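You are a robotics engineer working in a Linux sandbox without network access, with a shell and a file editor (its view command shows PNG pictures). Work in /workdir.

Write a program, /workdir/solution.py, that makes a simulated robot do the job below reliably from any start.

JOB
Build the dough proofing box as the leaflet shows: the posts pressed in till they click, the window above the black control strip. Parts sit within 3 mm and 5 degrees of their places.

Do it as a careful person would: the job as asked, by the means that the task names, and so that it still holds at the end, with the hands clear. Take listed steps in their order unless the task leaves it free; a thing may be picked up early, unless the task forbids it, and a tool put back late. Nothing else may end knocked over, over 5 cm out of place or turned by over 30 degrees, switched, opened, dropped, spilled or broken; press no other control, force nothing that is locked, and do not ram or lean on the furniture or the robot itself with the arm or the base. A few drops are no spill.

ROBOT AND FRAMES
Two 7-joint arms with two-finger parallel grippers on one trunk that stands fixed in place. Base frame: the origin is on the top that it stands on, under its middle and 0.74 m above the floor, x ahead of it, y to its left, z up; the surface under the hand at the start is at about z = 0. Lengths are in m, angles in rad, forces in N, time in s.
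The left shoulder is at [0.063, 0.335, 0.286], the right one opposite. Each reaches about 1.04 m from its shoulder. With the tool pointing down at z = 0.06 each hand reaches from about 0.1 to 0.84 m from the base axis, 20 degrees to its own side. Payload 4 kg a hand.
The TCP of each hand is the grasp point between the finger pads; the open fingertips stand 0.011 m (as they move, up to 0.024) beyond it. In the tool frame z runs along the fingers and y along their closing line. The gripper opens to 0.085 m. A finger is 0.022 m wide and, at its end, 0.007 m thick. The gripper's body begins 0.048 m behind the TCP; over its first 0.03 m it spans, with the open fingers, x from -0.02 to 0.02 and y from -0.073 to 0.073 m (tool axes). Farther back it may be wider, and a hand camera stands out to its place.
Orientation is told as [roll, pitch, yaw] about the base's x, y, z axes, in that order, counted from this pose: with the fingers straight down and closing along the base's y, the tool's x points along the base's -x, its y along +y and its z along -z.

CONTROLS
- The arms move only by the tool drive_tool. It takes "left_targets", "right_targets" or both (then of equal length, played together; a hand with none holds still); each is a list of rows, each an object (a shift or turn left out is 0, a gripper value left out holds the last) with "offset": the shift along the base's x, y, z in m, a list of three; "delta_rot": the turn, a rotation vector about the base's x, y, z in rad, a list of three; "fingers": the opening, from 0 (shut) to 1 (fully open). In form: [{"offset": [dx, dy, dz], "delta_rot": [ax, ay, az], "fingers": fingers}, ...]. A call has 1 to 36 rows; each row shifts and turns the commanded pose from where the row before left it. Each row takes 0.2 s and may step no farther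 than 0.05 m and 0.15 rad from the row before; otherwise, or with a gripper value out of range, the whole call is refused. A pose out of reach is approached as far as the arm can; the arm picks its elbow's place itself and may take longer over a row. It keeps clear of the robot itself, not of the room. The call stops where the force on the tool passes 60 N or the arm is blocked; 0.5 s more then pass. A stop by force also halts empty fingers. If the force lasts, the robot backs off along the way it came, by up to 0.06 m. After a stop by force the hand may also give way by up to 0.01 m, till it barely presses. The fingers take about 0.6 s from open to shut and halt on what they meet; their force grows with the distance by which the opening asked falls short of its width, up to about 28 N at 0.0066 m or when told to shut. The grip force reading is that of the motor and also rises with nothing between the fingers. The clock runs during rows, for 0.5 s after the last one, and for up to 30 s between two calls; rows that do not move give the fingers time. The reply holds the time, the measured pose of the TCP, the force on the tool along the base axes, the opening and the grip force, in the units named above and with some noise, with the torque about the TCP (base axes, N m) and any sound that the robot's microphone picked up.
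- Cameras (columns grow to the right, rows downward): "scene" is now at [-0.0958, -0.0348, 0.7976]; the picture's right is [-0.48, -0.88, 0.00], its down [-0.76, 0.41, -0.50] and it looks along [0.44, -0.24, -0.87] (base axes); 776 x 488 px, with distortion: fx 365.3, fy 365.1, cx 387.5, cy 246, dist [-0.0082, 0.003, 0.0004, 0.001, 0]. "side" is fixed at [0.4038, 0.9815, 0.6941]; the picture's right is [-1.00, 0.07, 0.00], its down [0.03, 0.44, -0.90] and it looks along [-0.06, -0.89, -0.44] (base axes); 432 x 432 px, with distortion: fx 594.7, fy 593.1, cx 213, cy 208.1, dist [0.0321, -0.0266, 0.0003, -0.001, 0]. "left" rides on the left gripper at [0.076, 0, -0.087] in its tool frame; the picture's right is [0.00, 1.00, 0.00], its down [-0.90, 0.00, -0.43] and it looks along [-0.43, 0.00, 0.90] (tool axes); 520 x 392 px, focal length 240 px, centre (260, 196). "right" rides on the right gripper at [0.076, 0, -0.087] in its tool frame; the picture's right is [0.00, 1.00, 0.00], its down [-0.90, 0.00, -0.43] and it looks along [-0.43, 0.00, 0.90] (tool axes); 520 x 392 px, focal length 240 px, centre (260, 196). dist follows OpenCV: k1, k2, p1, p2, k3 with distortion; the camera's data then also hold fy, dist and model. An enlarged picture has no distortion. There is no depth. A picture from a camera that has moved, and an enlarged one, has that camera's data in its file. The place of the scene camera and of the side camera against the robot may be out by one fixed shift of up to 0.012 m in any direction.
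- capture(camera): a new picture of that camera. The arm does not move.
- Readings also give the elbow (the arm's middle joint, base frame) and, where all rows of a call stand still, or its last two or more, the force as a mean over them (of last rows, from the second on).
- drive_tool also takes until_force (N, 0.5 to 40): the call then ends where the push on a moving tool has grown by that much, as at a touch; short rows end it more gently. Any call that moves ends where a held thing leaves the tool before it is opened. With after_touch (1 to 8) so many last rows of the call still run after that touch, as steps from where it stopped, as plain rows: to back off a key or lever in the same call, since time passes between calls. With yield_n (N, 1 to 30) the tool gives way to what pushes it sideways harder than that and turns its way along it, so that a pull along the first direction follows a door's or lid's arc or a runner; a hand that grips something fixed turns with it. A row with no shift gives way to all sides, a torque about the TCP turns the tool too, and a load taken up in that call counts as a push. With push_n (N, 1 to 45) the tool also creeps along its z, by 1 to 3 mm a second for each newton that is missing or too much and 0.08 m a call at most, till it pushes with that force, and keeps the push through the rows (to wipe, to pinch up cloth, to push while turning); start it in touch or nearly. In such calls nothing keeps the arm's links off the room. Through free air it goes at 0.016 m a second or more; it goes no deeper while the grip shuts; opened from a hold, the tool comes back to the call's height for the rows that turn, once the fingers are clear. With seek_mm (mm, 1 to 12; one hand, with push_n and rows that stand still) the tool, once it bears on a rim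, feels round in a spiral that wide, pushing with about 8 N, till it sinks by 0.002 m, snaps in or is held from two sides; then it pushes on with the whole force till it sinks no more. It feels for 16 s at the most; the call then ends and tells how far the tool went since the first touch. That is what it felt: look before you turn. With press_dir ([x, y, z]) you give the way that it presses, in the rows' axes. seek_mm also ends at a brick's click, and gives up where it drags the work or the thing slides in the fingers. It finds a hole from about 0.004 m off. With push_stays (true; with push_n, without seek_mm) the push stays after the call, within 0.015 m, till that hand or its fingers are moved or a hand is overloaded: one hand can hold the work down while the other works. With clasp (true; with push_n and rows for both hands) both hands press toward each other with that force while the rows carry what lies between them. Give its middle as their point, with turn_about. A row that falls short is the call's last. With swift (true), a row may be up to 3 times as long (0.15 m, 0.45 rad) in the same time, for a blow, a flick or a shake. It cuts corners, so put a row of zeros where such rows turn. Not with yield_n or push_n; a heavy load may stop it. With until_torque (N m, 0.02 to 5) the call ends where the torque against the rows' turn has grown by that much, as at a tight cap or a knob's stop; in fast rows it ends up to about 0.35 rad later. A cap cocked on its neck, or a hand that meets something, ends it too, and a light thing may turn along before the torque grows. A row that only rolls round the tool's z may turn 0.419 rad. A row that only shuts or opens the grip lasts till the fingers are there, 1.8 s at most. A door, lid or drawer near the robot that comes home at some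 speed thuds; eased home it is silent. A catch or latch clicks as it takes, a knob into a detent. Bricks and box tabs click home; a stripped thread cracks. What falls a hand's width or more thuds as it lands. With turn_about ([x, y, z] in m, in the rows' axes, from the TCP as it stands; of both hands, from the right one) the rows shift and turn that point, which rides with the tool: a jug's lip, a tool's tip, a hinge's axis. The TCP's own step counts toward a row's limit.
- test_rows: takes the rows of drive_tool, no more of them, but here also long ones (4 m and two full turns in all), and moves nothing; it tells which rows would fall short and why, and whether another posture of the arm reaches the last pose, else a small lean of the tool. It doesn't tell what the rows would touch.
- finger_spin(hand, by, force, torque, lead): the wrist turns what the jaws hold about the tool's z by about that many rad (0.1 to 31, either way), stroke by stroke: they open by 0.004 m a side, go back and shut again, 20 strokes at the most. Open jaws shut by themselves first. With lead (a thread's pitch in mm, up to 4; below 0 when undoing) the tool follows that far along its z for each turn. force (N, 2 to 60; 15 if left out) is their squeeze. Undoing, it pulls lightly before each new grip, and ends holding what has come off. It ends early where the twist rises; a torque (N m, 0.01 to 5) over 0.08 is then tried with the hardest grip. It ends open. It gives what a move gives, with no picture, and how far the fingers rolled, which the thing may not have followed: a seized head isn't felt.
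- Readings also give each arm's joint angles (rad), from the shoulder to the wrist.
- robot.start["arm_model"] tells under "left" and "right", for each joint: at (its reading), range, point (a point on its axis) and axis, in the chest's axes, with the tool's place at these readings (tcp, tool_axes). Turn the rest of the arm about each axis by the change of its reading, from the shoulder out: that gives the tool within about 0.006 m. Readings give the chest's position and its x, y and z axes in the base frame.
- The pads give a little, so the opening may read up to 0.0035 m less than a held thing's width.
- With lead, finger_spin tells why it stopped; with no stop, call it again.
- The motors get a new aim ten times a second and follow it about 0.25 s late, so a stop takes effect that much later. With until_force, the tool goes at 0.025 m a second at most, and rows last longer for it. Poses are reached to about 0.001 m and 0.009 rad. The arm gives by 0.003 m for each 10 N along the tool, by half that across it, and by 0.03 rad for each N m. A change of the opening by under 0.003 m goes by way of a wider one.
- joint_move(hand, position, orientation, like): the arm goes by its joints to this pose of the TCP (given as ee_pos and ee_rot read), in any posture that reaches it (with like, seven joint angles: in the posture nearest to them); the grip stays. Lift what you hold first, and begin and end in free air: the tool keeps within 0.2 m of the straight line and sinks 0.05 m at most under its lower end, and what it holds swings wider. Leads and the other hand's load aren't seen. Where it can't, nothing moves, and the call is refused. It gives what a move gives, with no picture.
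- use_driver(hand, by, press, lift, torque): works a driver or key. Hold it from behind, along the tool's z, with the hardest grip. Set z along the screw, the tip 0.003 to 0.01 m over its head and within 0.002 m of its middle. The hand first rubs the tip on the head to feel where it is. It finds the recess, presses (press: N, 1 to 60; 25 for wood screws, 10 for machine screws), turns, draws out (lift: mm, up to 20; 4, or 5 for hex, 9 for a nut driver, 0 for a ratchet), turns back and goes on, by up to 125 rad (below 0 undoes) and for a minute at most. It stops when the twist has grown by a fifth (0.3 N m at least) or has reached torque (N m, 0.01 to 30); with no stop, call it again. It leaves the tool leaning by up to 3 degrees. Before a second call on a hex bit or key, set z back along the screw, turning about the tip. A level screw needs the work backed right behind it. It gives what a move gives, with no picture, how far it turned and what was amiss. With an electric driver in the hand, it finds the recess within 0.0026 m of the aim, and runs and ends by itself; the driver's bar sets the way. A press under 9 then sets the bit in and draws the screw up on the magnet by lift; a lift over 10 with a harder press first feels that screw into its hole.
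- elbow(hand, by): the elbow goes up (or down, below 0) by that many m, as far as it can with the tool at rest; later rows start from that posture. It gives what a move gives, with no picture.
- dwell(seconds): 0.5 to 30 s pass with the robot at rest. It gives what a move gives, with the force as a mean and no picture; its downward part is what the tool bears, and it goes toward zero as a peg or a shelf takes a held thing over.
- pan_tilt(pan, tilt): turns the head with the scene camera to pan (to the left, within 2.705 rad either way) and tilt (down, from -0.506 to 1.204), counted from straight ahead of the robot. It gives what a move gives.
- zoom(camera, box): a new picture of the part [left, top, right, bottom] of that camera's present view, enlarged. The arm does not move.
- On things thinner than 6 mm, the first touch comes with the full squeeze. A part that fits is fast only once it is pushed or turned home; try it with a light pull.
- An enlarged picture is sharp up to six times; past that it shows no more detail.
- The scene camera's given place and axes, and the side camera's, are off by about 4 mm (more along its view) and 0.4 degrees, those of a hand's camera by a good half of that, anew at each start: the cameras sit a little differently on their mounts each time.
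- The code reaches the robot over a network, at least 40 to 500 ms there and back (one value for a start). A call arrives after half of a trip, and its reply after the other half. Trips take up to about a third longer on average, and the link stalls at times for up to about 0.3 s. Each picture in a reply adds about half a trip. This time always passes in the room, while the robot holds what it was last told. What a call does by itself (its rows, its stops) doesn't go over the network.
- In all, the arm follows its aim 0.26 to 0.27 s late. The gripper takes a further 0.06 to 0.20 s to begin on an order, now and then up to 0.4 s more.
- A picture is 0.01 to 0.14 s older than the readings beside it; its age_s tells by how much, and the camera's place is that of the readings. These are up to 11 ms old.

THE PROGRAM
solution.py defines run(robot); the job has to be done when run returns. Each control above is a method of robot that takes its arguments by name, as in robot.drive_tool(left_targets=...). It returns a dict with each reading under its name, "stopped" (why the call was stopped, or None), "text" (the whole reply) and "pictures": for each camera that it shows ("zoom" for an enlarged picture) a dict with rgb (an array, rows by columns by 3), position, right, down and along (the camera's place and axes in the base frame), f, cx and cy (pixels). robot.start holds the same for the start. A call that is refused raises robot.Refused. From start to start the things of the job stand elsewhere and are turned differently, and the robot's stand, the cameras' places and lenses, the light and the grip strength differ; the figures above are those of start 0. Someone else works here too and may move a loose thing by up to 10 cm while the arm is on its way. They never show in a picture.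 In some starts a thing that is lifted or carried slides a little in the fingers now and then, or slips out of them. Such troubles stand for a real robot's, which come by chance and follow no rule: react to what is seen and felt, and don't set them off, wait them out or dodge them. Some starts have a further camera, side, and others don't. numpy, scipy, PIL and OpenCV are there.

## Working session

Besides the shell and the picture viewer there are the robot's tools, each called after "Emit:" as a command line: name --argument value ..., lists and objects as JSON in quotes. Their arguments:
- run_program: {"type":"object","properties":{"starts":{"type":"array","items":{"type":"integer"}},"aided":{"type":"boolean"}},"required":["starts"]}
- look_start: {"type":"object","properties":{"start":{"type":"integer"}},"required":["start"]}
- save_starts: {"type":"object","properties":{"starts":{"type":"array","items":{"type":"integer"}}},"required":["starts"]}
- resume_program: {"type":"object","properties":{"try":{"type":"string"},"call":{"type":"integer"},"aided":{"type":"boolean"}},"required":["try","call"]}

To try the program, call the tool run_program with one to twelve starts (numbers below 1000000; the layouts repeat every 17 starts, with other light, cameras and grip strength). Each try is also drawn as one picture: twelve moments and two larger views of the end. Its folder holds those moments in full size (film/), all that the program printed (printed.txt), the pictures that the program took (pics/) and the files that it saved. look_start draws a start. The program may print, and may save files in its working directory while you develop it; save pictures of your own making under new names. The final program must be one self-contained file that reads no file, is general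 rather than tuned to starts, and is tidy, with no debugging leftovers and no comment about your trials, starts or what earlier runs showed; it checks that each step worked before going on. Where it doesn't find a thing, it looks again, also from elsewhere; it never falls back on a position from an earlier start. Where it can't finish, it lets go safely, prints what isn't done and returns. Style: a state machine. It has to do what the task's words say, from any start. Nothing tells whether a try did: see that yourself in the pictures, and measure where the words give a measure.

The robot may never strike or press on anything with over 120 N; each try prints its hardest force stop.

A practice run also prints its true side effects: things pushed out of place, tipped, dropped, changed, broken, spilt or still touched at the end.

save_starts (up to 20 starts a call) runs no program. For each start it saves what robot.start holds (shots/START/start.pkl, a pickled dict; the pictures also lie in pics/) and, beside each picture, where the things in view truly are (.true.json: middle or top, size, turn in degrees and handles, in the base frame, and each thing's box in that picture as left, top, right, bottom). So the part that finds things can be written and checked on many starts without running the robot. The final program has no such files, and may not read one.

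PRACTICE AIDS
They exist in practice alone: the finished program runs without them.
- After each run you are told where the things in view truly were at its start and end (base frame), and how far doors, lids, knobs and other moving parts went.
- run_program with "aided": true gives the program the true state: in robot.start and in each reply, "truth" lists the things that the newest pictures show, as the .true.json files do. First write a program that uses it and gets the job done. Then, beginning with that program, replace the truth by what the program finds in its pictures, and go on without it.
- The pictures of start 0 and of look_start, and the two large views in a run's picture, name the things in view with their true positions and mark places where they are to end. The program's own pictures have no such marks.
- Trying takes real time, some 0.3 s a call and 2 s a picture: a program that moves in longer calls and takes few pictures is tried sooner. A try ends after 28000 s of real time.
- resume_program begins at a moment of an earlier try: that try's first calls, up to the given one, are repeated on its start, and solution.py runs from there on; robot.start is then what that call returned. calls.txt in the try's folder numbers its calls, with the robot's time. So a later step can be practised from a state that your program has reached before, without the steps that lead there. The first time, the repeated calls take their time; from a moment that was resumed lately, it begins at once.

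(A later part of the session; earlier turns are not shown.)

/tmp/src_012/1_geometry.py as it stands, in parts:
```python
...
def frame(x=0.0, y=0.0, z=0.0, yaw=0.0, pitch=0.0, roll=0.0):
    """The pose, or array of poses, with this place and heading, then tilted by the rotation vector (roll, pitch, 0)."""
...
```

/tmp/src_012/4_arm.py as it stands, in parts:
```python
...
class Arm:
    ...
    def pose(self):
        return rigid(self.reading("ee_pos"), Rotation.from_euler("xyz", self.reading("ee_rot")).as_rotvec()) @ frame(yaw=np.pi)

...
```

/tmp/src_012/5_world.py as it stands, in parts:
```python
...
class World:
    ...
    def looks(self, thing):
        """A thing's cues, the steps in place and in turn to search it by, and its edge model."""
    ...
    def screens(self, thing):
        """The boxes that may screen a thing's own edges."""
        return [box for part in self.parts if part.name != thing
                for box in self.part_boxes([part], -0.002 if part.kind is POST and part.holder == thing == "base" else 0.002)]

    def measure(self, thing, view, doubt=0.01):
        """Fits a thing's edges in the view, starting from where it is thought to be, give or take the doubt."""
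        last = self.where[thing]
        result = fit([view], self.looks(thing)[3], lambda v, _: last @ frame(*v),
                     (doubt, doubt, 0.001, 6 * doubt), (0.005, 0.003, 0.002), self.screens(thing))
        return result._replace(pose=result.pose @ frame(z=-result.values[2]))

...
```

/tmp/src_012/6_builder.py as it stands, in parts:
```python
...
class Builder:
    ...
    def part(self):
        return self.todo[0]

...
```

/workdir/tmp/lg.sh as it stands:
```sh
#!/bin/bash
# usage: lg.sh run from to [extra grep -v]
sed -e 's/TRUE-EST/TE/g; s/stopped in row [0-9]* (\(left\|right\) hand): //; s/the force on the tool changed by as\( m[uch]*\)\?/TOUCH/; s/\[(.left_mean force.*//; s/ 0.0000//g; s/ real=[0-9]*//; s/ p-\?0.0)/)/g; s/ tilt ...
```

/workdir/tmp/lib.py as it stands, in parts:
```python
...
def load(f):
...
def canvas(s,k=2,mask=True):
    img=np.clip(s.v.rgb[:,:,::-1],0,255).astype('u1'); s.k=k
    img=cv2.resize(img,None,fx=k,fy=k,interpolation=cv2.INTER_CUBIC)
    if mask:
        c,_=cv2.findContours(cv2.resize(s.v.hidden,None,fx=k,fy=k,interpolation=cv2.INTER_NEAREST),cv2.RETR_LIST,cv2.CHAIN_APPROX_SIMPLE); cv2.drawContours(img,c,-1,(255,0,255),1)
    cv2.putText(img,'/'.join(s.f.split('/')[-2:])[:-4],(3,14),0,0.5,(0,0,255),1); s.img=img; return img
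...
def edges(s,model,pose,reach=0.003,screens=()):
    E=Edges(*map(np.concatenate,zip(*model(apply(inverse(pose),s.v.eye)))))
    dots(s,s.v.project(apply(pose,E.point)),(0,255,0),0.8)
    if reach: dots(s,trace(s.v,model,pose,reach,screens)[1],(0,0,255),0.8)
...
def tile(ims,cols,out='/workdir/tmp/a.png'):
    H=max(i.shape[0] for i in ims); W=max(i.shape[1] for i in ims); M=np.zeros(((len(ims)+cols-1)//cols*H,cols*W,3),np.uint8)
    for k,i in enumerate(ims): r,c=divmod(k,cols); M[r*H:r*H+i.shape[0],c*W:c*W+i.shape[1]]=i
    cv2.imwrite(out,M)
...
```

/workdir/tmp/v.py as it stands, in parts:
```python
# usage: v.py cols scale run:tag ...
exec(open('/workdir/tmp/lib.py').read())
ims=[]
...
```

```bash
cd /workdir; tmp/lg.sh 012_start47 0 20; echo; tmp/lg.sh 012_start35 95 150 'measure\|find'
```

```text
#0 t=0 SURVEY pan
 room True (0.7550 -0.6350 y0.6) ['(0.5571 -0.0489 y-90.0)']
 room True (0.7550 -0.6350 y0.6) ['(0.5569 -0.0488 y-90.0)', '(0.5478 0.8839 y-92.9)']
 #5 find base None 0.77 (0.4111 -0.0465 y175.7) TE(0.6 7.6 0.5 y0.3)
 #5 find post stand None 0.88 (0.4221 0.2518 y-92.6)
 #5 find panel stand None 0.82 (0.2543 0.2240 y-95.5)
 #5 find lid None 0.87 (0.2893 -0.3121 y-164.5) TE(4.3 7.0 0.0 y0.5)
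 #5 find rack None 0.82 (0.5747 -0.4038 y-92.6) TE(5.6 -7.4 0.0 y0.6)
 #5 find pan None 0.35 NO
 #7 find pan None 0.97 (0.1752 -0.5425 y-65.4) TE(1.5 4.6 0.0 y0.4)
Trouble: no arm can take the pan to its seat
#7 t=30 RECOVER pan
#7 t=30 GIVE_UP pan
#7 t=30 FINISH pan
Not done: pan, rack, post 1, post 2, post 3, post 4, back panel, side panel 1, side panel 2, window, lid

#95 t=187 CALIBRATE post 2
 mount 1.00/78 [0. 0. 0. 0. 0. 0.] TE(-0.7 -2.2 0.5 y-0.1)
 plan left grip (0.0000 0.1250 y0.0) seat (0.0950 -0.0700 0.0140 y180.0) cost 2.31
#116 t=242 CALIBRATE post 2
 mount 1.00/78 [0. 0. 0. 0. 0. 0.] TE(-0.8 -2.1 0.5 y-0.3)
 plan left grip (0.0000 0.1250 y0.0) seat (0.0950 -0.0700 0.0140 y180.0) cost 2.31
#130 t=283 CALIBRATE post 2
 mount 1.00/78 [0. 0. 0. 0. 0. 0.] TE(-0.6 -2.1 0.5 y0.9)
 plan left grip (0.0000 0.1250 y0.0) seat (0.0950 -0.0700 0.0140 y180.0) cost 2.31
#144 t=325 CALIBRATE post 2
```

```bash
cd /workdir; tmp/lg.sh 012_start34 80 152 'find\|APPROACH\|CARRY\|ALIGN' | sed 's/nominal TE/n/; s/fit TE/f/' | cut -c1-150
```

```text
 #80 r (0.4238 0.0291 0.1341 y77.1 p0.1) F [0.2, -0.4, 0.2] T [0.0, -0.01, 0.0] op 0.02 
 #82 hold 0.94 n(0.7 -0.0 -1.2 y-0.1) f(0.0 -0.3 -0.2 y-0.1) p0.0
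 #84 measure base 1.00/46 [-0.2 -0. -0. -1.3] TE(0.5 0.9 0.5 y0.1)
 #85 hold 0.93 n(1.1 -0.4 -0.2 y-0.1) f(0.9 0.3 0.6 y-0.1) p0.1
 #87 r (0.3277 -0.3523 0.1644 y-21.8 p0.2) F [-0.5, -0.3, 0.0] T [-0.02, 0.01, 0.02] op 0.02 
 #91 r (0.3264 -0.3529 0.1582 y-21.9) F [1.3, -0.4, -0.6] T [-0.06, -0.04, -0.02] op 0.02 TOUCH 
 #92 hold 0.93 n(1.6 -0.0 -0.7 y-0.1) f(1.3 0.7 0.2 y-0.1) p0.1
 over seat 18.3 []
#92 t=176 RETRY post 1
 nudge [0. 0.]
 #94 measure base 1.00/46 [-0.1 -0.1 0.1 -0.4] TE(0.6 1.0 0.4 y0.1)
 #95 hold 1.00 n(1.6 -0.3 -0.8 y-0.2) f(1.3 0.3 0.1 y-0.2) p0.0
 #97 r (0.3272 -0.3519 0.1664 y-22.4 p0.2) F [-0.9, 0.1, -0.6] T [0.01, 0.01, -0.01] op 0.02 
 #101 r (0.3270 -0.3531 0.1509 y-22.2 p-0.1) F [-1.1, -0.1, 0.1] T [0.08, 0.01, 0.01] op 0.02 
 #102 r (0.3263 -0.3534 0.1400 y-22.3 p-0.1) F [-0.4, 0.8, -0.8] T [0.06, 0.02, -0.07] op 0.02 TOUCH [('heard', 'snap')]
 over seat 0.1 ['snap']
#102 t=194 PRESS post 1
 over seat 0.1 ['snap']
 #103 r (0.3262 -0.3535 0.1398 y-22.0 p-0.1) F [-0.5, 0.1, -0.4] T [-0.01, 0.0, 0.04] op 0.0402 
 #105 measure base 0.98/166 [-0. 0.6 0.2 -3. ] TE(0.7 0.5 0.3 y0.3)
 #105 measure base 0.98/158 [-5.1 -0.4 0.2 -3.1] TE(0.7 0.5 0.3 y0.3)
 placed post 1 TE(0.9 0.7 0.5 y0.3) fit 0.92/72 [-0.5 0. 0.7 -4.2 1.8 0.6]
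 plan right grip (0.0000 0.1250 y180.0) seat (-0.0950 -0.0700 0.0140 y0.0) cost 0.08
 #107 measure post stand 0.97/90 [-0.2 0.1 -0.3 -1. ] TE(1.2 -0.3 0.3 y0.1)
 #107 measure post stand 0.97/90 [ -1.4 0.9 -0.3 -26. ] TE(1.2 -0.3 0.3 y0.1)
 #109 measure post stand 1.00/80 [-0. -0.1 -0.2 0.2] TE(1.2 -0.2 0.2 y0.1)
 #109 measure post stand 1.00/82 [-1.7 -1.8 -0.2 0.3] TE(0.2 -0.2 0.2 y0.1)
 #111 r (0.4353 0.0805 0.1329 y76.7 p0.1) F [0.5, 0.3, -0.9] T [-0.01, -0.01, -0.03] op 0.0402 
 #115 r (0.4356 0.0814 0.1316 y76.7 p-0.1) F [0.4, 0.1, 0.4] T [0.01, -0.03, -0.01] op 0.02 
 #117 hold 0.82 n(-0.1 0.2 1.1 y0.2) f(0.4 -0.6 -0.4 y0.2) p-0.1
 #119 measure base 0.94/109 [ 0.1 -0. 0.1 0.8] TE(0.5 0.5 0.4 y0.3)
 #120 hold 0.85 n(0.6 -0.1 0.6 y0.3) f(0.9 0.3 -0.1 y0.3) p-0.0
 #122 r (0.3774 -0.2231 0.1630 y-22.3 p-0.1) F [0.9, 0.9, -0.4] T [0.01, 0.0, 0.0] op 0.02 
 #126 r (0.3776 -0.2229 0.1558 y-22.3 p-0.2) F [0.5, -0.3, 0.2] T [-0.04, -0.07, 0.01] op 0.02 TOUCH 
 #127 hold 0.90 n(-0.2 0.1 1.7 y0.3) f(0.8 0.5 0.1 y0.3) p0.1
 over seat 18.4 []
#127 t=235 RETRY post 2
 nudge [0. 0.]
 #129 measure base 0.92/105 [-0. 0.2 0.3 -0.1] TE(0.6 0.3 0.2 y0.3)
 #130 hold 0.88 n(0.0 -0.2 0.7 y0.3) f(0.4 -0.2 -0.1 y0.3) p0.0
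 #132 r (0.3793 -0.2236 0.1645 y-22.3 p-0.2) F [1.2, 0.1, -1.2] T [0.03, -0.02, -0.01] op 0.02 
 #136 r (0.3786 -0.2227 0.1566 y-22.2 p0.2) F [-0.2, -0.6, -0.3] T [-0.06, -0.06, -0.02] op 0.02 TOUCH 
 #137 hold 0.86 n(0.2 0.6 0.9 y0.2) f(1.1 0.9 -0.3 y0.2) p0.1
 over seat 18.8 []
#137 t=250 RETRY post 2
 nudge [2. 0.]
 #139 measure base 0.94/106 [ 0. -0.1 0.2 0.3] TE(0.6 0.4 0.3 y0.3)
 #140 hold 0.96 n(0.4 0.1 1.3 y0.3) f(0.7 0.1 -0.2 y0.3) p-0.1
 #142 r (0.3759 -0.2229 0.1649 y-22.2 p0.1) F [0.4, 0.3, -0.6] T [-0.02, -0.02, -0.03] op 0.02 
 #146 r (0.3771 -0.2211 0.1578 y-22.3 p0.1) F [-0.7, 0.4, 0.6] T [0.05, 0.03, -0.01] op 0.02 TOUCH 
 #147 hold 0.91 n(0.0 -0.1 1.7 y0.3) f(1.5 0.2 9.2 y0.3) p0.1
 over seat 11.3 []
#147 t=263 PRESS post 2
 #148 r (0.3773 -0.2210 0.1578 y-22.2 p0.2) F [0.2, 0.0, 1.2] T [0.02, 0.05, -0.01] op 0.02 TOUCH 
 #149 r (0.3790 -0.2212 0.1575 y-22.3 p0.5) F [-0.3, 0.3, 0.9] T [-0.03, 0.06, 0.0] op 0.02 TOUCH 
 #150 r (0.3801 -0.2218 0.1570 y-22.4 p-0.2) F [-0.7, -0.6, 1.8] T [-0.08, 0.03, -0.01] op 0.02 TOUCH 
 over seat 10.5 []
#150 t=271 RETRY post 2
 nudge [-2. 0.]
 #152 measure base 0.95/115 [-0.1 -0.2 0.1 0.8] TE(0.7 0.6 0.4 y0.2)
```

```bash
cd /workdir; sed -n '95,112p' runs/012_start35/calls.txt | tr '\n' ';'; tmp/lg.sh 012_start35 95 116 | cut -c1-150;  tmp/lg.sh 012_start36 170 240 'find\|APPROACH\|CARRY\|ALIGN\|nudge\|RETRY' | sed 's/nominal TE/n/; s/fit TE/f/' | cut -c1-150
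```

```text
95 187.3 s joint_move;96 193.1 s drive_tool;97 194.3 s dwell;98 194.4 s zoom;99 197.8 s drive_tool;100 200.3 s joint_move;101 201.5 s dwell;102 201.7 s zoom;103 204.0 s drive_tool;104 205.2 s dwell;105 205.3 s zoom;106 205.6 s capture;107 213.9 s drive_tool;108 217.2 s joint_move;109 220.8 s drive_tool;110 223.9 s joint_move;111 224.1 s capture;112 229.6 s joint_move;#95 t=187 CALIBRATE post 2
 #98 find base 0.025 0.77 (0.3155 -0.0460 y125.4) TE(0.0 1.8 0.5 y1.6)
 #102 find base 0.025 0.72 (0.3165 -0.0490 y126.8) TE(3.1 0.8 0.5 y0.2)
 #105 find base 0.025 0.50 NO
 #106 find base None 0.43 NO
 #111 find base None 0.51 NO
 #115 find base None 0.65 (0.3118 -0.0477 y127.1) TE(-0.7 -2.2 0.5 y-0.1)
 mount 1.00/78 [0. 0. 0. 0. 0. 0.] TE(-0.7 -2.2 0.5 y-0.1)
 plan left grip (0.0000 0.1250 y0.0) seat (0.0950 -0.0700 0.0140 y180.0) cost 2.31
#116 t=242 CALIBRATE post 2
 #171 l (0.4960 0.4891 0.1376 y91.7 p25.8) F [0.8, 1.0, -0.2] T [-0.01, 0.01, -0.04] op 0.02 
 #173 hold 0.97 n(0.7 -0.1 -0.3 y-0.7) f(-0.3 0.4 0.0 y-0.7) p-0.1
 #175 measure base 0.99/97 [-0.5 0.2 -0.1 -0.3] TE(0.8 -0.7 0.6 y-0.1)
 #176 hold 0.43 n(0.8 0.3 -1.0 y-0.0) f(-0.2 0.8 -0.7 y-0.0) p-0.1
 #178 l (0.1791 0.2893 0.1699 y1.0 p25.6) F [0.4, 0.3, -0.6] T [0.0, -0.03, -0.01] op 0.02 
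 #182 l (0.1804 0.2895 0.1621 y1.1 p25.7) F [-0.5, 0.9, -0.2] T [0.04, 0.05, -0.02] op 0.02 TOUCH 
 #183 hold 0.54 n(1.5 -0.5 -1.0 y-0.0) f(0.5 0.0 -0.7 y-0.0) p-0.1
 over seat 19.2 []
 #185 measure base 1.00/88 [ 0.1 -0.2 0. -0.6] TE(0.7 -0.5 0.5 y-0.1)
 #186 hold 0.89 n(0.9 -0.6 -1.1 y-0.1) f(1.8 -0.8 -4.6 y-0.1) p0.1
 #188 l (0.1772 0.2903 0.1641 y1.0 p25.7) F [0.2, -0.5, 0.6] T [0.0, 0.01, -0.03] op 0.02 
 #192 l (0.1784 0.2897 0.1633 y1.0 p26.2) F [0.6, 0.0, 0.0] T [-0.04, 0.02, 0.04] op 0.02 TOUCH 
 #193 hold 0.87 n(1.0 -0.4 -1.2 y-0.1) f(1.9 -1.2 -4.9 y-0.1) p0.0
 over seat 24.4 []
 #195 measure base 1.00/83 [ 0.2 -0. 0.2 -0. ] TE(0.5 -0.4 0.3 y-0.1)
 #196 hold 0.91 n(1.0 -0.1 -0.2 y-0.1) f(0.1 -0.8 -0.2 y-0.1) p-0.2
 #198 l (0.1777 0.2908 0.1693 y1.0 p25.2) F [-0.2, -0.1, -0.3] T [0.0, 0.02, 0.0] op 0.02 
 #202 l (0.1781 0.2908 0.1623 y1.0 p25.2) F [0.9, -0.6, 0.3] T [-0.01, -0.03, 0.0] op 0.02 TOUCH 
 #203 hold 0.88 n(0.7 -0.2 -1.2 y-0.0 tilt1) f(1.0 -0.8 -1.0 y-0.0 tilt1) p-0.0
 over seat 19.5 []
 #205 measure base 1.00/85 [-0. 0.1 0.1 0.2] TE(0.5 -0.6 0.4 y-0.1)
 #206 hold 0.98 n(1.5 0.3 -0.7 y-0.0) f(1.3 -0.6 -0.9 y-0.0) p-0.1
 #208 l (0.1822 0.2896 0.1675 y1.0 p25.3) F [0.1, 0.2, -1.3] T [0.01, 0.03, -0.02] op 0.02 
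 #212 l (0.1803 0.2905 0.1620 y1.2 p25.5) F [0.7, 0.2, -0.3] T [-0.07, 0.05, -0.01] op 0.02 TOUCH 
 #213 hold 0.90 n(1.6 -0.3 -0.9 y-0.2) f(0.0 -1.1 1.3 y-0.2) p-0.4
 over seat 17.2 []
 #215 measure base 1.00/87 [-0.3 0.1 -0. 0.2] TE(0.8 -0.7 0.5 y-0.1)
 #216 hold 1.00 n(1.8 -0.7 -0.8 y-0.3) f(0.0 -1.5 1.7 y-0.3) p-0.5
 #218 l (0.1797 0.2895 0.1716 y1.3 p25.4) F [0.5, 0.2, -0.7] T [0.01, -0.01, 0.0] op 0.02 
 #222 l (0.1814 0.2876 0.1633 y0.7 p25.3) F [-0.2, 0.8, 0.8] T [-0.01, 0.04, 0.0] op 0.02 TOUCH 
 #223 hold 0.82 n(0.9 -0.6 -0.2 y0.2 tilt1) f(-0.5 -1.4 2.1 y0.2 tilt1) p-0.4
 over seat 18.4 []
 #225 measure base 1.00/87 [ 0.3 -0.2 0.1 -0.1] TE(0.6 -0.5 0.4 y-0.1)
 #226 hold 1.00 n(0.9 0.4 -1.0 y0.1 tilt1) f(-0.7 -0.4 1.7 y0.1 tilt1) p-0.5
 #228 l (0.1803 0.2924 0.1706 y1.2 p25.4) F [-0.5, -0.3, -0.6] T [0.01, -0.02, -0.02] op 0.02 
 #232 l (0.1806 0.2923 0.1625 y0.8 p25.5) F [0.3, 0.1, -0.2] T [-0.03, 0.06, 0.04] op 0.02 TOUCH 
 #233 hold 0.88 n(0.9 0.0 -0.4 y0.2) f(-0.2 -1.1 1.2 y0.2) p-0.5
 over seat 18.3 []
Trouble: the post 4 won't go in
#233 t=412 RECOVER post 4
 #235 hold 1.00 n(1.0 0.3 -1.2 y0.2 tilt1) f(0.2 -0.6 -0.5 y0.2 tilt1) p-0.5
 #239 l (0.4955 0.4903 0.1539 y1.4 p25.2) F [-0.6, 0.1, -1.4] T [0.01, -0.01, 0.01] op 0.02 TOUCH 
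#239 t=427 LOST post 4
 #240 l (0.4954 0.4912 0.1539 y1.5 p25.2) F [-0.7, -0.7, -0.2] T [0.01, -0.04, -0.01] op 0.0851 
```

```bash
cd /workdir; cat > tmp/t.py <<'EOF'
exec(open('/workdir/tmp/lib.py').read())
ims=[]
for tag in ('012_start36:176','012_start36:186','012_start34:147','012_start35:105'):
    s=load(tag); canvas(s,1.3)
    if '35:' in tag: edges(s,s.w.looks('base')[3],s.w.where['base'],0)
    else: edges(s,s.part.kind.edges,s.w.pose(s.part),0.0015)
    ims.append(s.img)
tile(ims,2)
EOF
python3 tmp/t.py
```

```text
(no output)
```

View /workdir/tmp/a.png

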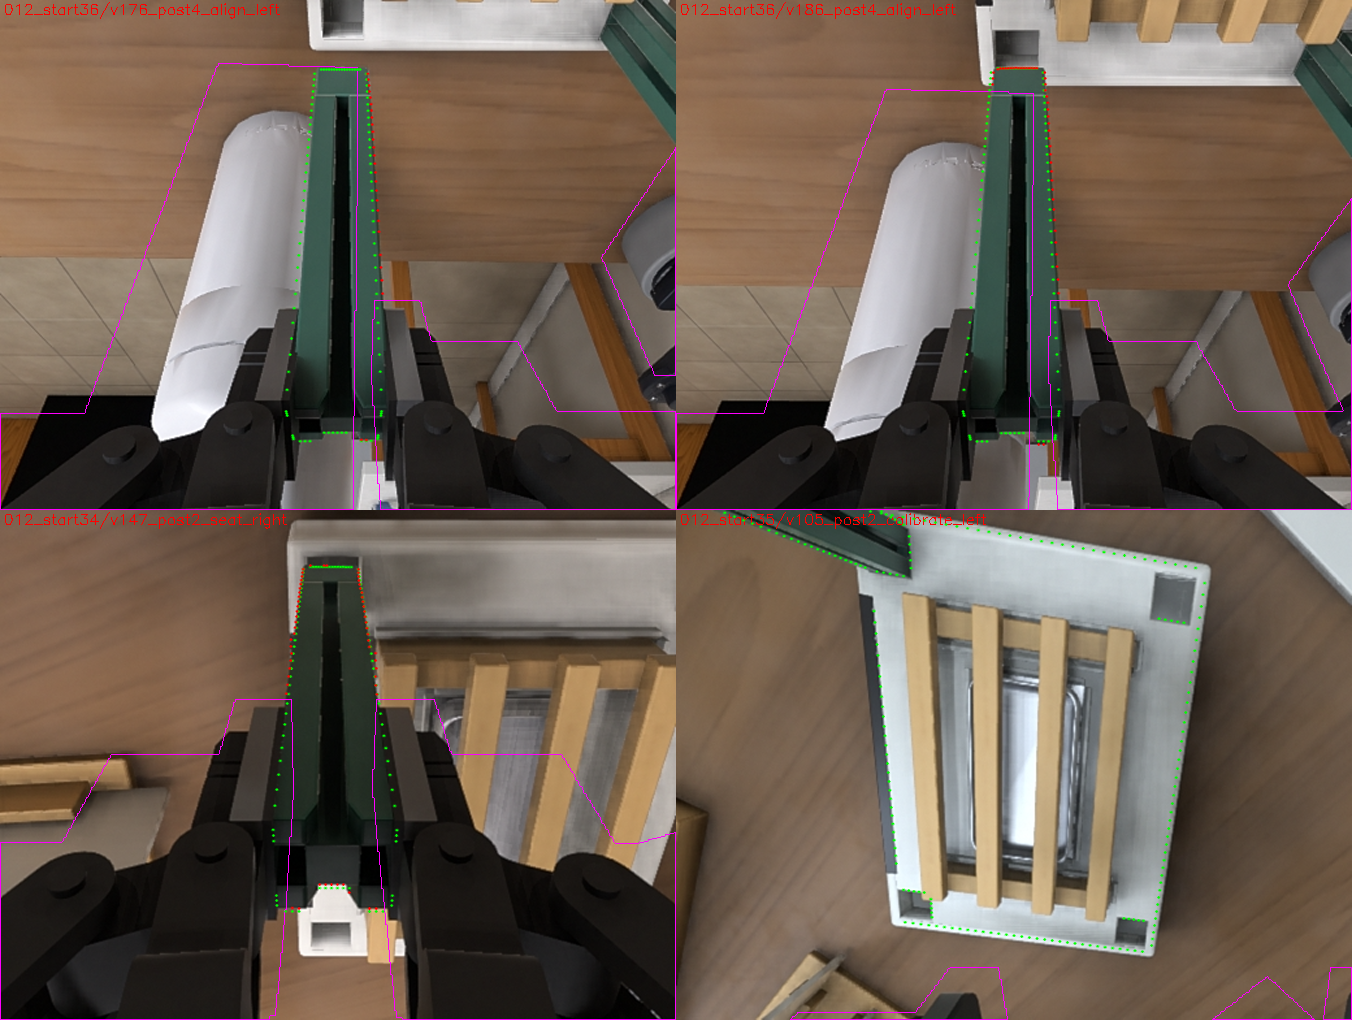

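```bash
cd /workdir; f(){ tmp/lg.sh 012_start$1 $2 $3 "APPROACH\|CARRY\|ALIGN\|RETRY$4" | sed 's/nominal TE/n/; s/fit TE/f/; s/F \[[^]]*\] //' | cut -c1-135; echo; }; f 38 258 292 '\|find'; f 38 318 341 ; grep -n -B12 "Trouble" runs/012_start40/log.txt | cut -c1-120 | tail -14
```

```text
 #258 hold 0.00 n(1.8 0.4 -0.1 y0.2) f(2.2 0.4 0.1 y0.2) p0.1
 #260 measure base 0.91/212 [-0.3 -0.3 -0.1 -0.7] TE(1.4 -0.3 0.6 y0.5)
 #261 hold 0.00 n(1.4 0.4 0.7 y0.3) f(1.9 0.4 0.8 y0.3) p0.1
 #263 r (0.2390 -0.4376 0.2617 y-23.7) T [0.01, 0.0, 0.01] op 0.0041 
 #267 r (0.2412 -0.4383 0.2513 y-23.5 p0.1) T [-0.14, -0.01, 0.03] op 0.0041 TOUCH 
 #268 hold 0.00 n(1.1 0.0 0.4 y-0.5) f(1.6 0.0 0.6 y-0.5) p0.1
 over seat 111.2 []
 nudge [1.7 0. ]
 #271 measure base 0.91/214 [ 0.1 -0.2 -0.1 -0.1] TE(1.4 -0.1 0.6 y0.5)
 #272 hold 0.00 n(1.1 -0.4 0.6 y-0.4) f(1.5 -0.4 0.7 y-0.4) p0.1
 #274 r (0.2389 -0.4365 0.2610 y-23.6 p-0.1) T [0.03, -0.01, -0.01] op 0.0041 
 #278 r (0.2400 -0.4374 0.2536 y-23.6 p0.1) T [-0.01, 0.0, -0.02] op 0.0041 TOUCH 
 #279 hold 0.00 n(1.0 -0.2 0.1 y-0.4) f(1.4 -0.2 0.3 y-0.4) p0.1
 over seat 113.5 []
 nudge [2. 0.]
 #282 measure base 0.90/211 [-0. 0.3 -0.1 0.1] TE(1.4 -0.4 0.6 y-0.5)
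 #283 hold 0.00 n(2.1 0.1 -0.5 y-0.4) f(2.5 0.1 -0.3 y-0.4) p0.1
 #285 r (0.2382 -0.4361 0.2613 y-23.1 p0.2) T [-0.02, 0.0, 0.01] op 0.0041 
 #289 r (0.2397 -0.4380 0.2537 y-23.1 p0.1) T [-0.02, -0.05, -0.02] op 0.0041 TOUCH 
 #290 hold 0.00 n(1.5 0.5 0.0 y0.1) f(1.9 0.5 0.1 y0.1) p0.1
 over seat 113.6 []
 nudge [-2. 0.]

 #319 find base 0.025 0.51 NO
 #320 find base None 0.64 (0.2804 -0.3502 y-40.2) TE(-0.7 -2.9 0.5 y17.2)
 mount 1.00/65 [0. 0. 0. 0. 0. 0.] TE(-0.7 -2.9 0.5 y17.2)
 plan right grip (0.0000 0.1072 y180.0 p8.6) seat (0.0000 -0.0700 0.0340 y180.0) cost 2.33
 #325 measure panel stand 1.00/78 [ 0.9 0.9 -1.1 3.2] TE(0.7 -1.2 1.1 y0.1)
 #325 find panel stand 0.025 1.00 (0.1731 -0.1013 y-82.3) TE(2.5 -1.5 0.0 y0.3)
 #325 measure panel stand 1.00/79 [ 1.8 -0.2 -1.1 3. ] TE(0.7 -1.2 1.1 y0.2)
 #327 measure panel stand 0.71/54 [-0.7 -0.6 -0.4 -0.3] TE(1.3 -0.6 0.4 y0.2)
 #327 find panel stand 0.025 0.97 (0.1741 -0.1041 y-82.2) TE(-0.4 -2.1 0.0 y0.2)
 #327 measure panel stand 0.71/55 [-1.8 -1.5 -0.4 -0.5] TE(1.4 -0.6 0.4 y0.2)
 #327 find panel stand 0.15 0.91 (0.1731 -0.1011 y-81.9) TE(2.7 -1.5 0.0 y-0.1)
 #327 measure panel stand 0.71/54 [ 1.3 -0.9 -0.4 -4.4] TE(1.4 -0.6 0.4 y0.2)
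 #329 r (0.1105 -0.1111 0.1165 y97.9 p8.3) T [0.0, 0.01, 0.05] op 0.0319 
 #333 r (0.1106 -0.1111 0.1144 y97.9 p8.3) T [0.0, 0.04, -0.02] op 0.0041 
 #335 hold 0.00 n(2.1 0.1 1.0 y0.1) f(1.8 0.1 0.2 y0.1) p-0.3
 #337 measure base 0.17/25 [ 0. -0.4 0.5 -1.3] TE(-0.7 -2.5 0.0 y17.3)
Trouble: the base isn't where it was
#337 t=646 RECOVER window
 #339 hold 0.00 n(1.5 0.4 0.4 y0.1) f(1.3 0.4 -0.4 y0.1) p-0.3
 #341 r (0.1083 -0.1122 0.1363 y97.9 p8.3) T [-0.02, 0.01, -0.04] op 0.0041 TOUCH 
#341 t=658 LOST window

125-    #136 find base 0.025 0.80 (0.2300 0.0000 0.0000 y179.7 p0.0) TRUE-EST(-3.0 -0.0 0.5 y0.3 tilt0)
126-    #139 find base 0.025 0.71 (0.2290 -0.0010 0.0000 y179.7 p0.0) TRUE-EST(-4.0 -1.0 0.5 y0.3 tilt0)
127-    #142 find base 0.025 0.50 NO
128-    #143 find base None 0.42 NO
129-    #147 find base None 0.50 NO
130-    #149 find base None 0.41 NO
131-    #152 find base None 0.42 NO
132-    #155 find base None 0.45 NO
133-    #158 find base None 0.54 NO
134-    #161 find base None 0.38 NO
135-    #164 find base None 0.41 NO
136-    #166 find base None 0.38 NO
137:Trouble: can't find: base
```

```bash
cd /workdir; f(){ tmp/lg.sh 012_start$1 $2 $3 "APPROACH\|CARRY\|ALIGN\|RETRY$4" | sed 's/nominal TE/n/; s/fit TE/f/; s/F \[[^]]*\] //' | cut -c1-135; echo; }; f 43 272 285; f 43 295 315 | head -12; f 45 238 262 '\|find' | head -20; f 44 320 324
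```

```text
 #273 measure base 0.97/328 [0.1 0. 0.2 0.4] TE(-0.8 0.3 0.3 y0.2)
 #273 find base 0.025 0.96 (0.3828 -0.2408 y-89.7) TE(0.2 -0.8 0.5 y1.7)
 #273 measure base 0.96/271 [ 1.1 -1. 0.2 25.3] TE(-0.8 0.3 0.3 y0.2)
 placed side panel 2 TE(-0.2 -0.9 -0.3 y0.2) fit 1.00/76 [-0. -0.1 0.3 -0.5 -0.8 0.3]
 plan right grip (0.0000 0.1060 y180.0) seat (0.0000 -0.0700 0.0340 y0.0) cost 0.18
 #275 measure panel stand 1.00/81 [ 0.9 -0.2 -1.2 -1. ] TE(-0.1 0.2 1.2 y0.5)
 #275 find panel stand 0.025 1.00 (0.3080 0.0818 y-89.4) TE(-0.2 -1.0 0.0 y0.4)
 #275 measure panel stand 1.00/80 [-0.1 -1.2 -1.2 -0.9] TE(-0.1 0.2 1.2 y0.5)
 #277 measure panel stand 0.66/48 [-1. 0.4 1.2 2.3] TE(0.9 -0.2 -1.2 y0.3)
 #277 find panel stand 0.025 0.95 (0.3078 0.0829 y-89.5) TE(0.9 -0.8 0.0 y0.5)
 #277 measure panel stand 0.66/48 [ 0. -0.6 1.2 2.2] TE(0.9 -0.2 -1.2 y0.3)
 #277 find panel stand 0.15 0.96 (0.3088 0.0819 y-89.2) TE(-0.1 -1.8 0.0 y0.2)
 #277 measure panel stand 0.66/48 [-1. -1.6 1.2 -1.9] TE(0.9 -0.2 -1.2 y0.3)
#277 t=494 SEARCH window
 #278 find panel stand None 0.84 (0.3950 -0.2490 y-87.8) TE(-334.1 -75.2 0.0 y-1.2)
 plan right grip (0.0000 0.1060 y180.0) seat (0.0000 -0.0700 0.0340 y0.0) cost 0.34
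 #280 measure panel stand 0.04/1 [-1.4 0. -0. -3.5] TE(-332.5 -76.4 0.0 y-1.0)
 #280 find panel stand 0.025 0.65 (0.3800 -0.2760 y-89.2) TE(-359.0 -68.2 0.0 y0.2)
 #280 measure panel stand 1.00/23 [-0. 3. -0. 16.2] TE(-360.0 -65.3 0.0 y-0.7)
 #282 measure panel stand 1.00/23 [ 0. 0.5 -0. -0.6] TE(-360.0 -66.1 0.0 y-0.7)
 #282 find panel stand 0.025 0.51 NO
 #284 r (0.3204 -0.2767 0.1151 y91.7 p0.1) T [0.0, 0.0, 0.05] op 0.0319 

 #297 find base 0.025 0.52 NO
 #298 find base None 0.65 (0.3790 -0.2510 y-86.5) TE(-9.8 3.6 0.5 y-1.5)
 mount 1.00/26 [0. 0. 0. 0. 0. 0.] TE(-9.8 3.6 0.5 y-1.5)
 plan left grip (0.0000 0.1060 y0.0) seat (0.0000 -0.0700 0.0340 y0.0) cost 1.53
#298 t=533 CALIBRATE window
 #301 find base 0.025 0.52 NO
 #302 find base None 0.64 (0.3730 -0.2470 y-90.6) TE(-6.1 8.9 0.5 y2.6)
 mount 1.00/26 [0. 0. 0. 0. 0. 0.] TE(-6.1 8.9 0.5 y2.6)
 plan left grip (0.0000 0.1060 y0.0) seat (0.0000 -0.0700 0.0340 y0.0) cost 1.53
#302 t=538 CALIBRATE window
 #305 find base 0.025 0.52 NO
 #306 find base None 0.65 (0.3730 -0.2470 y-90.3) TE(-6.1 9.0 0.5 y2.3)
 #238 hold 0.81 n(-0.3 -0.4 -12.0 y-0.2) f(2.6 -0.6 -1.2 y-0.2) p0.5
 over seat 19.7 []
 nudge [0. 0.]
 #240 measure base 0.94/123 [ 0. 0.1 -0. 0.1] TE(0.6 -0.0 0.5 y0.1)
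 #241 hold 0.96 n(-0.5 0.5 -11.4 y0.3) f(0.9 0.2 0.7 y0.3) p0.1
 #243 r (0.3933 -0.2619 0.1755 y28.2 p-0.2) T [-0.02, -0.02, 0.02] op 0.0196 
 #247 r (0.3930 -0.2619 0.1651 y27.8 p0.3) T [-0.22, -0.06, 0.05] op 0.0196 
 #248 r (0.3931 -0.2628 0.1508 y27.8) T [-0.05, -0.05, 0.0] op 0.0196 TOUCH [('heard', 'snap')]
 over seat -0.3 ['snap']
#248 t=406 PRESS post 2
 over seat -0.3 ['snap']
 #249 r (0.3927 -0.2628 0.1514 y27.8) T [0.0, 0.02, -0.01] op 0.04 
 #251 measure base 0.96/244 [-0.1 0.2 0.4 0.3] TE(0.7 -0.3 0.1 y0.1)
 #251 measure base 0.96/244 [-1.5 -0.2 0.4 0.3] TE(0.7 -0.3 0.1 y0.1)
 placed post 2 TE(0.7 0.4 0.5 y0.1) fit 0.99/77 [-1. 0.2 1.3 -5.1 3.9 1.5]
 plan left grip (0.0000 0.1250 y0.0) seat (0.0950 -0.0700 0.0140 y180.0) cost 2.83
#253 t=417 CALIBRATE post 3

 #321 measure panel stand 1.00/80 [ 0.6 1.2 -1.2 1. ] TE(0.9 -0.7 1.2 y-0.2)
 #321 find panel stand 0.025 0.99 (0.2408 -0.0755 y-101.4) TE(0.7 -0.7 0.0 y-1.6)
 #321 measure panel stand 1.00/81 [ -0.2 0. -1.2 -23.8] TE(0.9 -0.7 1.2 y-0.3)
 #323 measure panel stand 0.64/46 [-1.4 0.2 1. 0.7] TE(2.2 -0.9 -1.0 y-0.3)
 #323 find panel stand 0.025 0.97 (0.2418 -0.0763 y-102.7) TE(0.1 -1.9 0.0 y-0.3)
 #323 measure panel stand 0.64/46 [-2.1 -1. 1. 0.7] TE(2.2 -0.9 -1.0 y-0.3)
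 #323 find panel stand 0.15 0.95 (0.2428 -0.0753 y-102.5) TE(1.3 -2.6 0.0 y-0.5)
 #323 measure panel stand 0.64/46 [-0.9 -1.7 1. -3.5] TE(2.2 -0.9 -1.0 y-0.3)
#323 t=588 SEARCH window
 #324 find panel stand None 0.72 (0.3200 -0.3414 y-73.9) TE(-277.2 -3.1 0.0 y-29.1)
 plan right grip (0.0000 0.1084 y0.0 p17.2) seat (0.0000 -0.0700 0.0340 y0.0) cost 5.26
```

```bash
cd /workdir; cat > tmp/t.py <<'EOF'
exec(open('/workdir/tmp/lib.py').read())
ims=[]
for tag in ('012_start43:275','012_start43:277','012_start44:323','012_start43:297'):
    s=load(tag); canvas(s,1.3)
    th='base' if '297' in tag else 'panel stand'
    r=s.w.measure(th,s.v); edges(s,s.w.looks(th)[3],r.pose@frame(z=r.values[2]),0.003,s.w.screens(th))
    ims.append(s.img)
tile(ims,2)
EOF
python3 tmp/t.py
```

```text
(no output)
```

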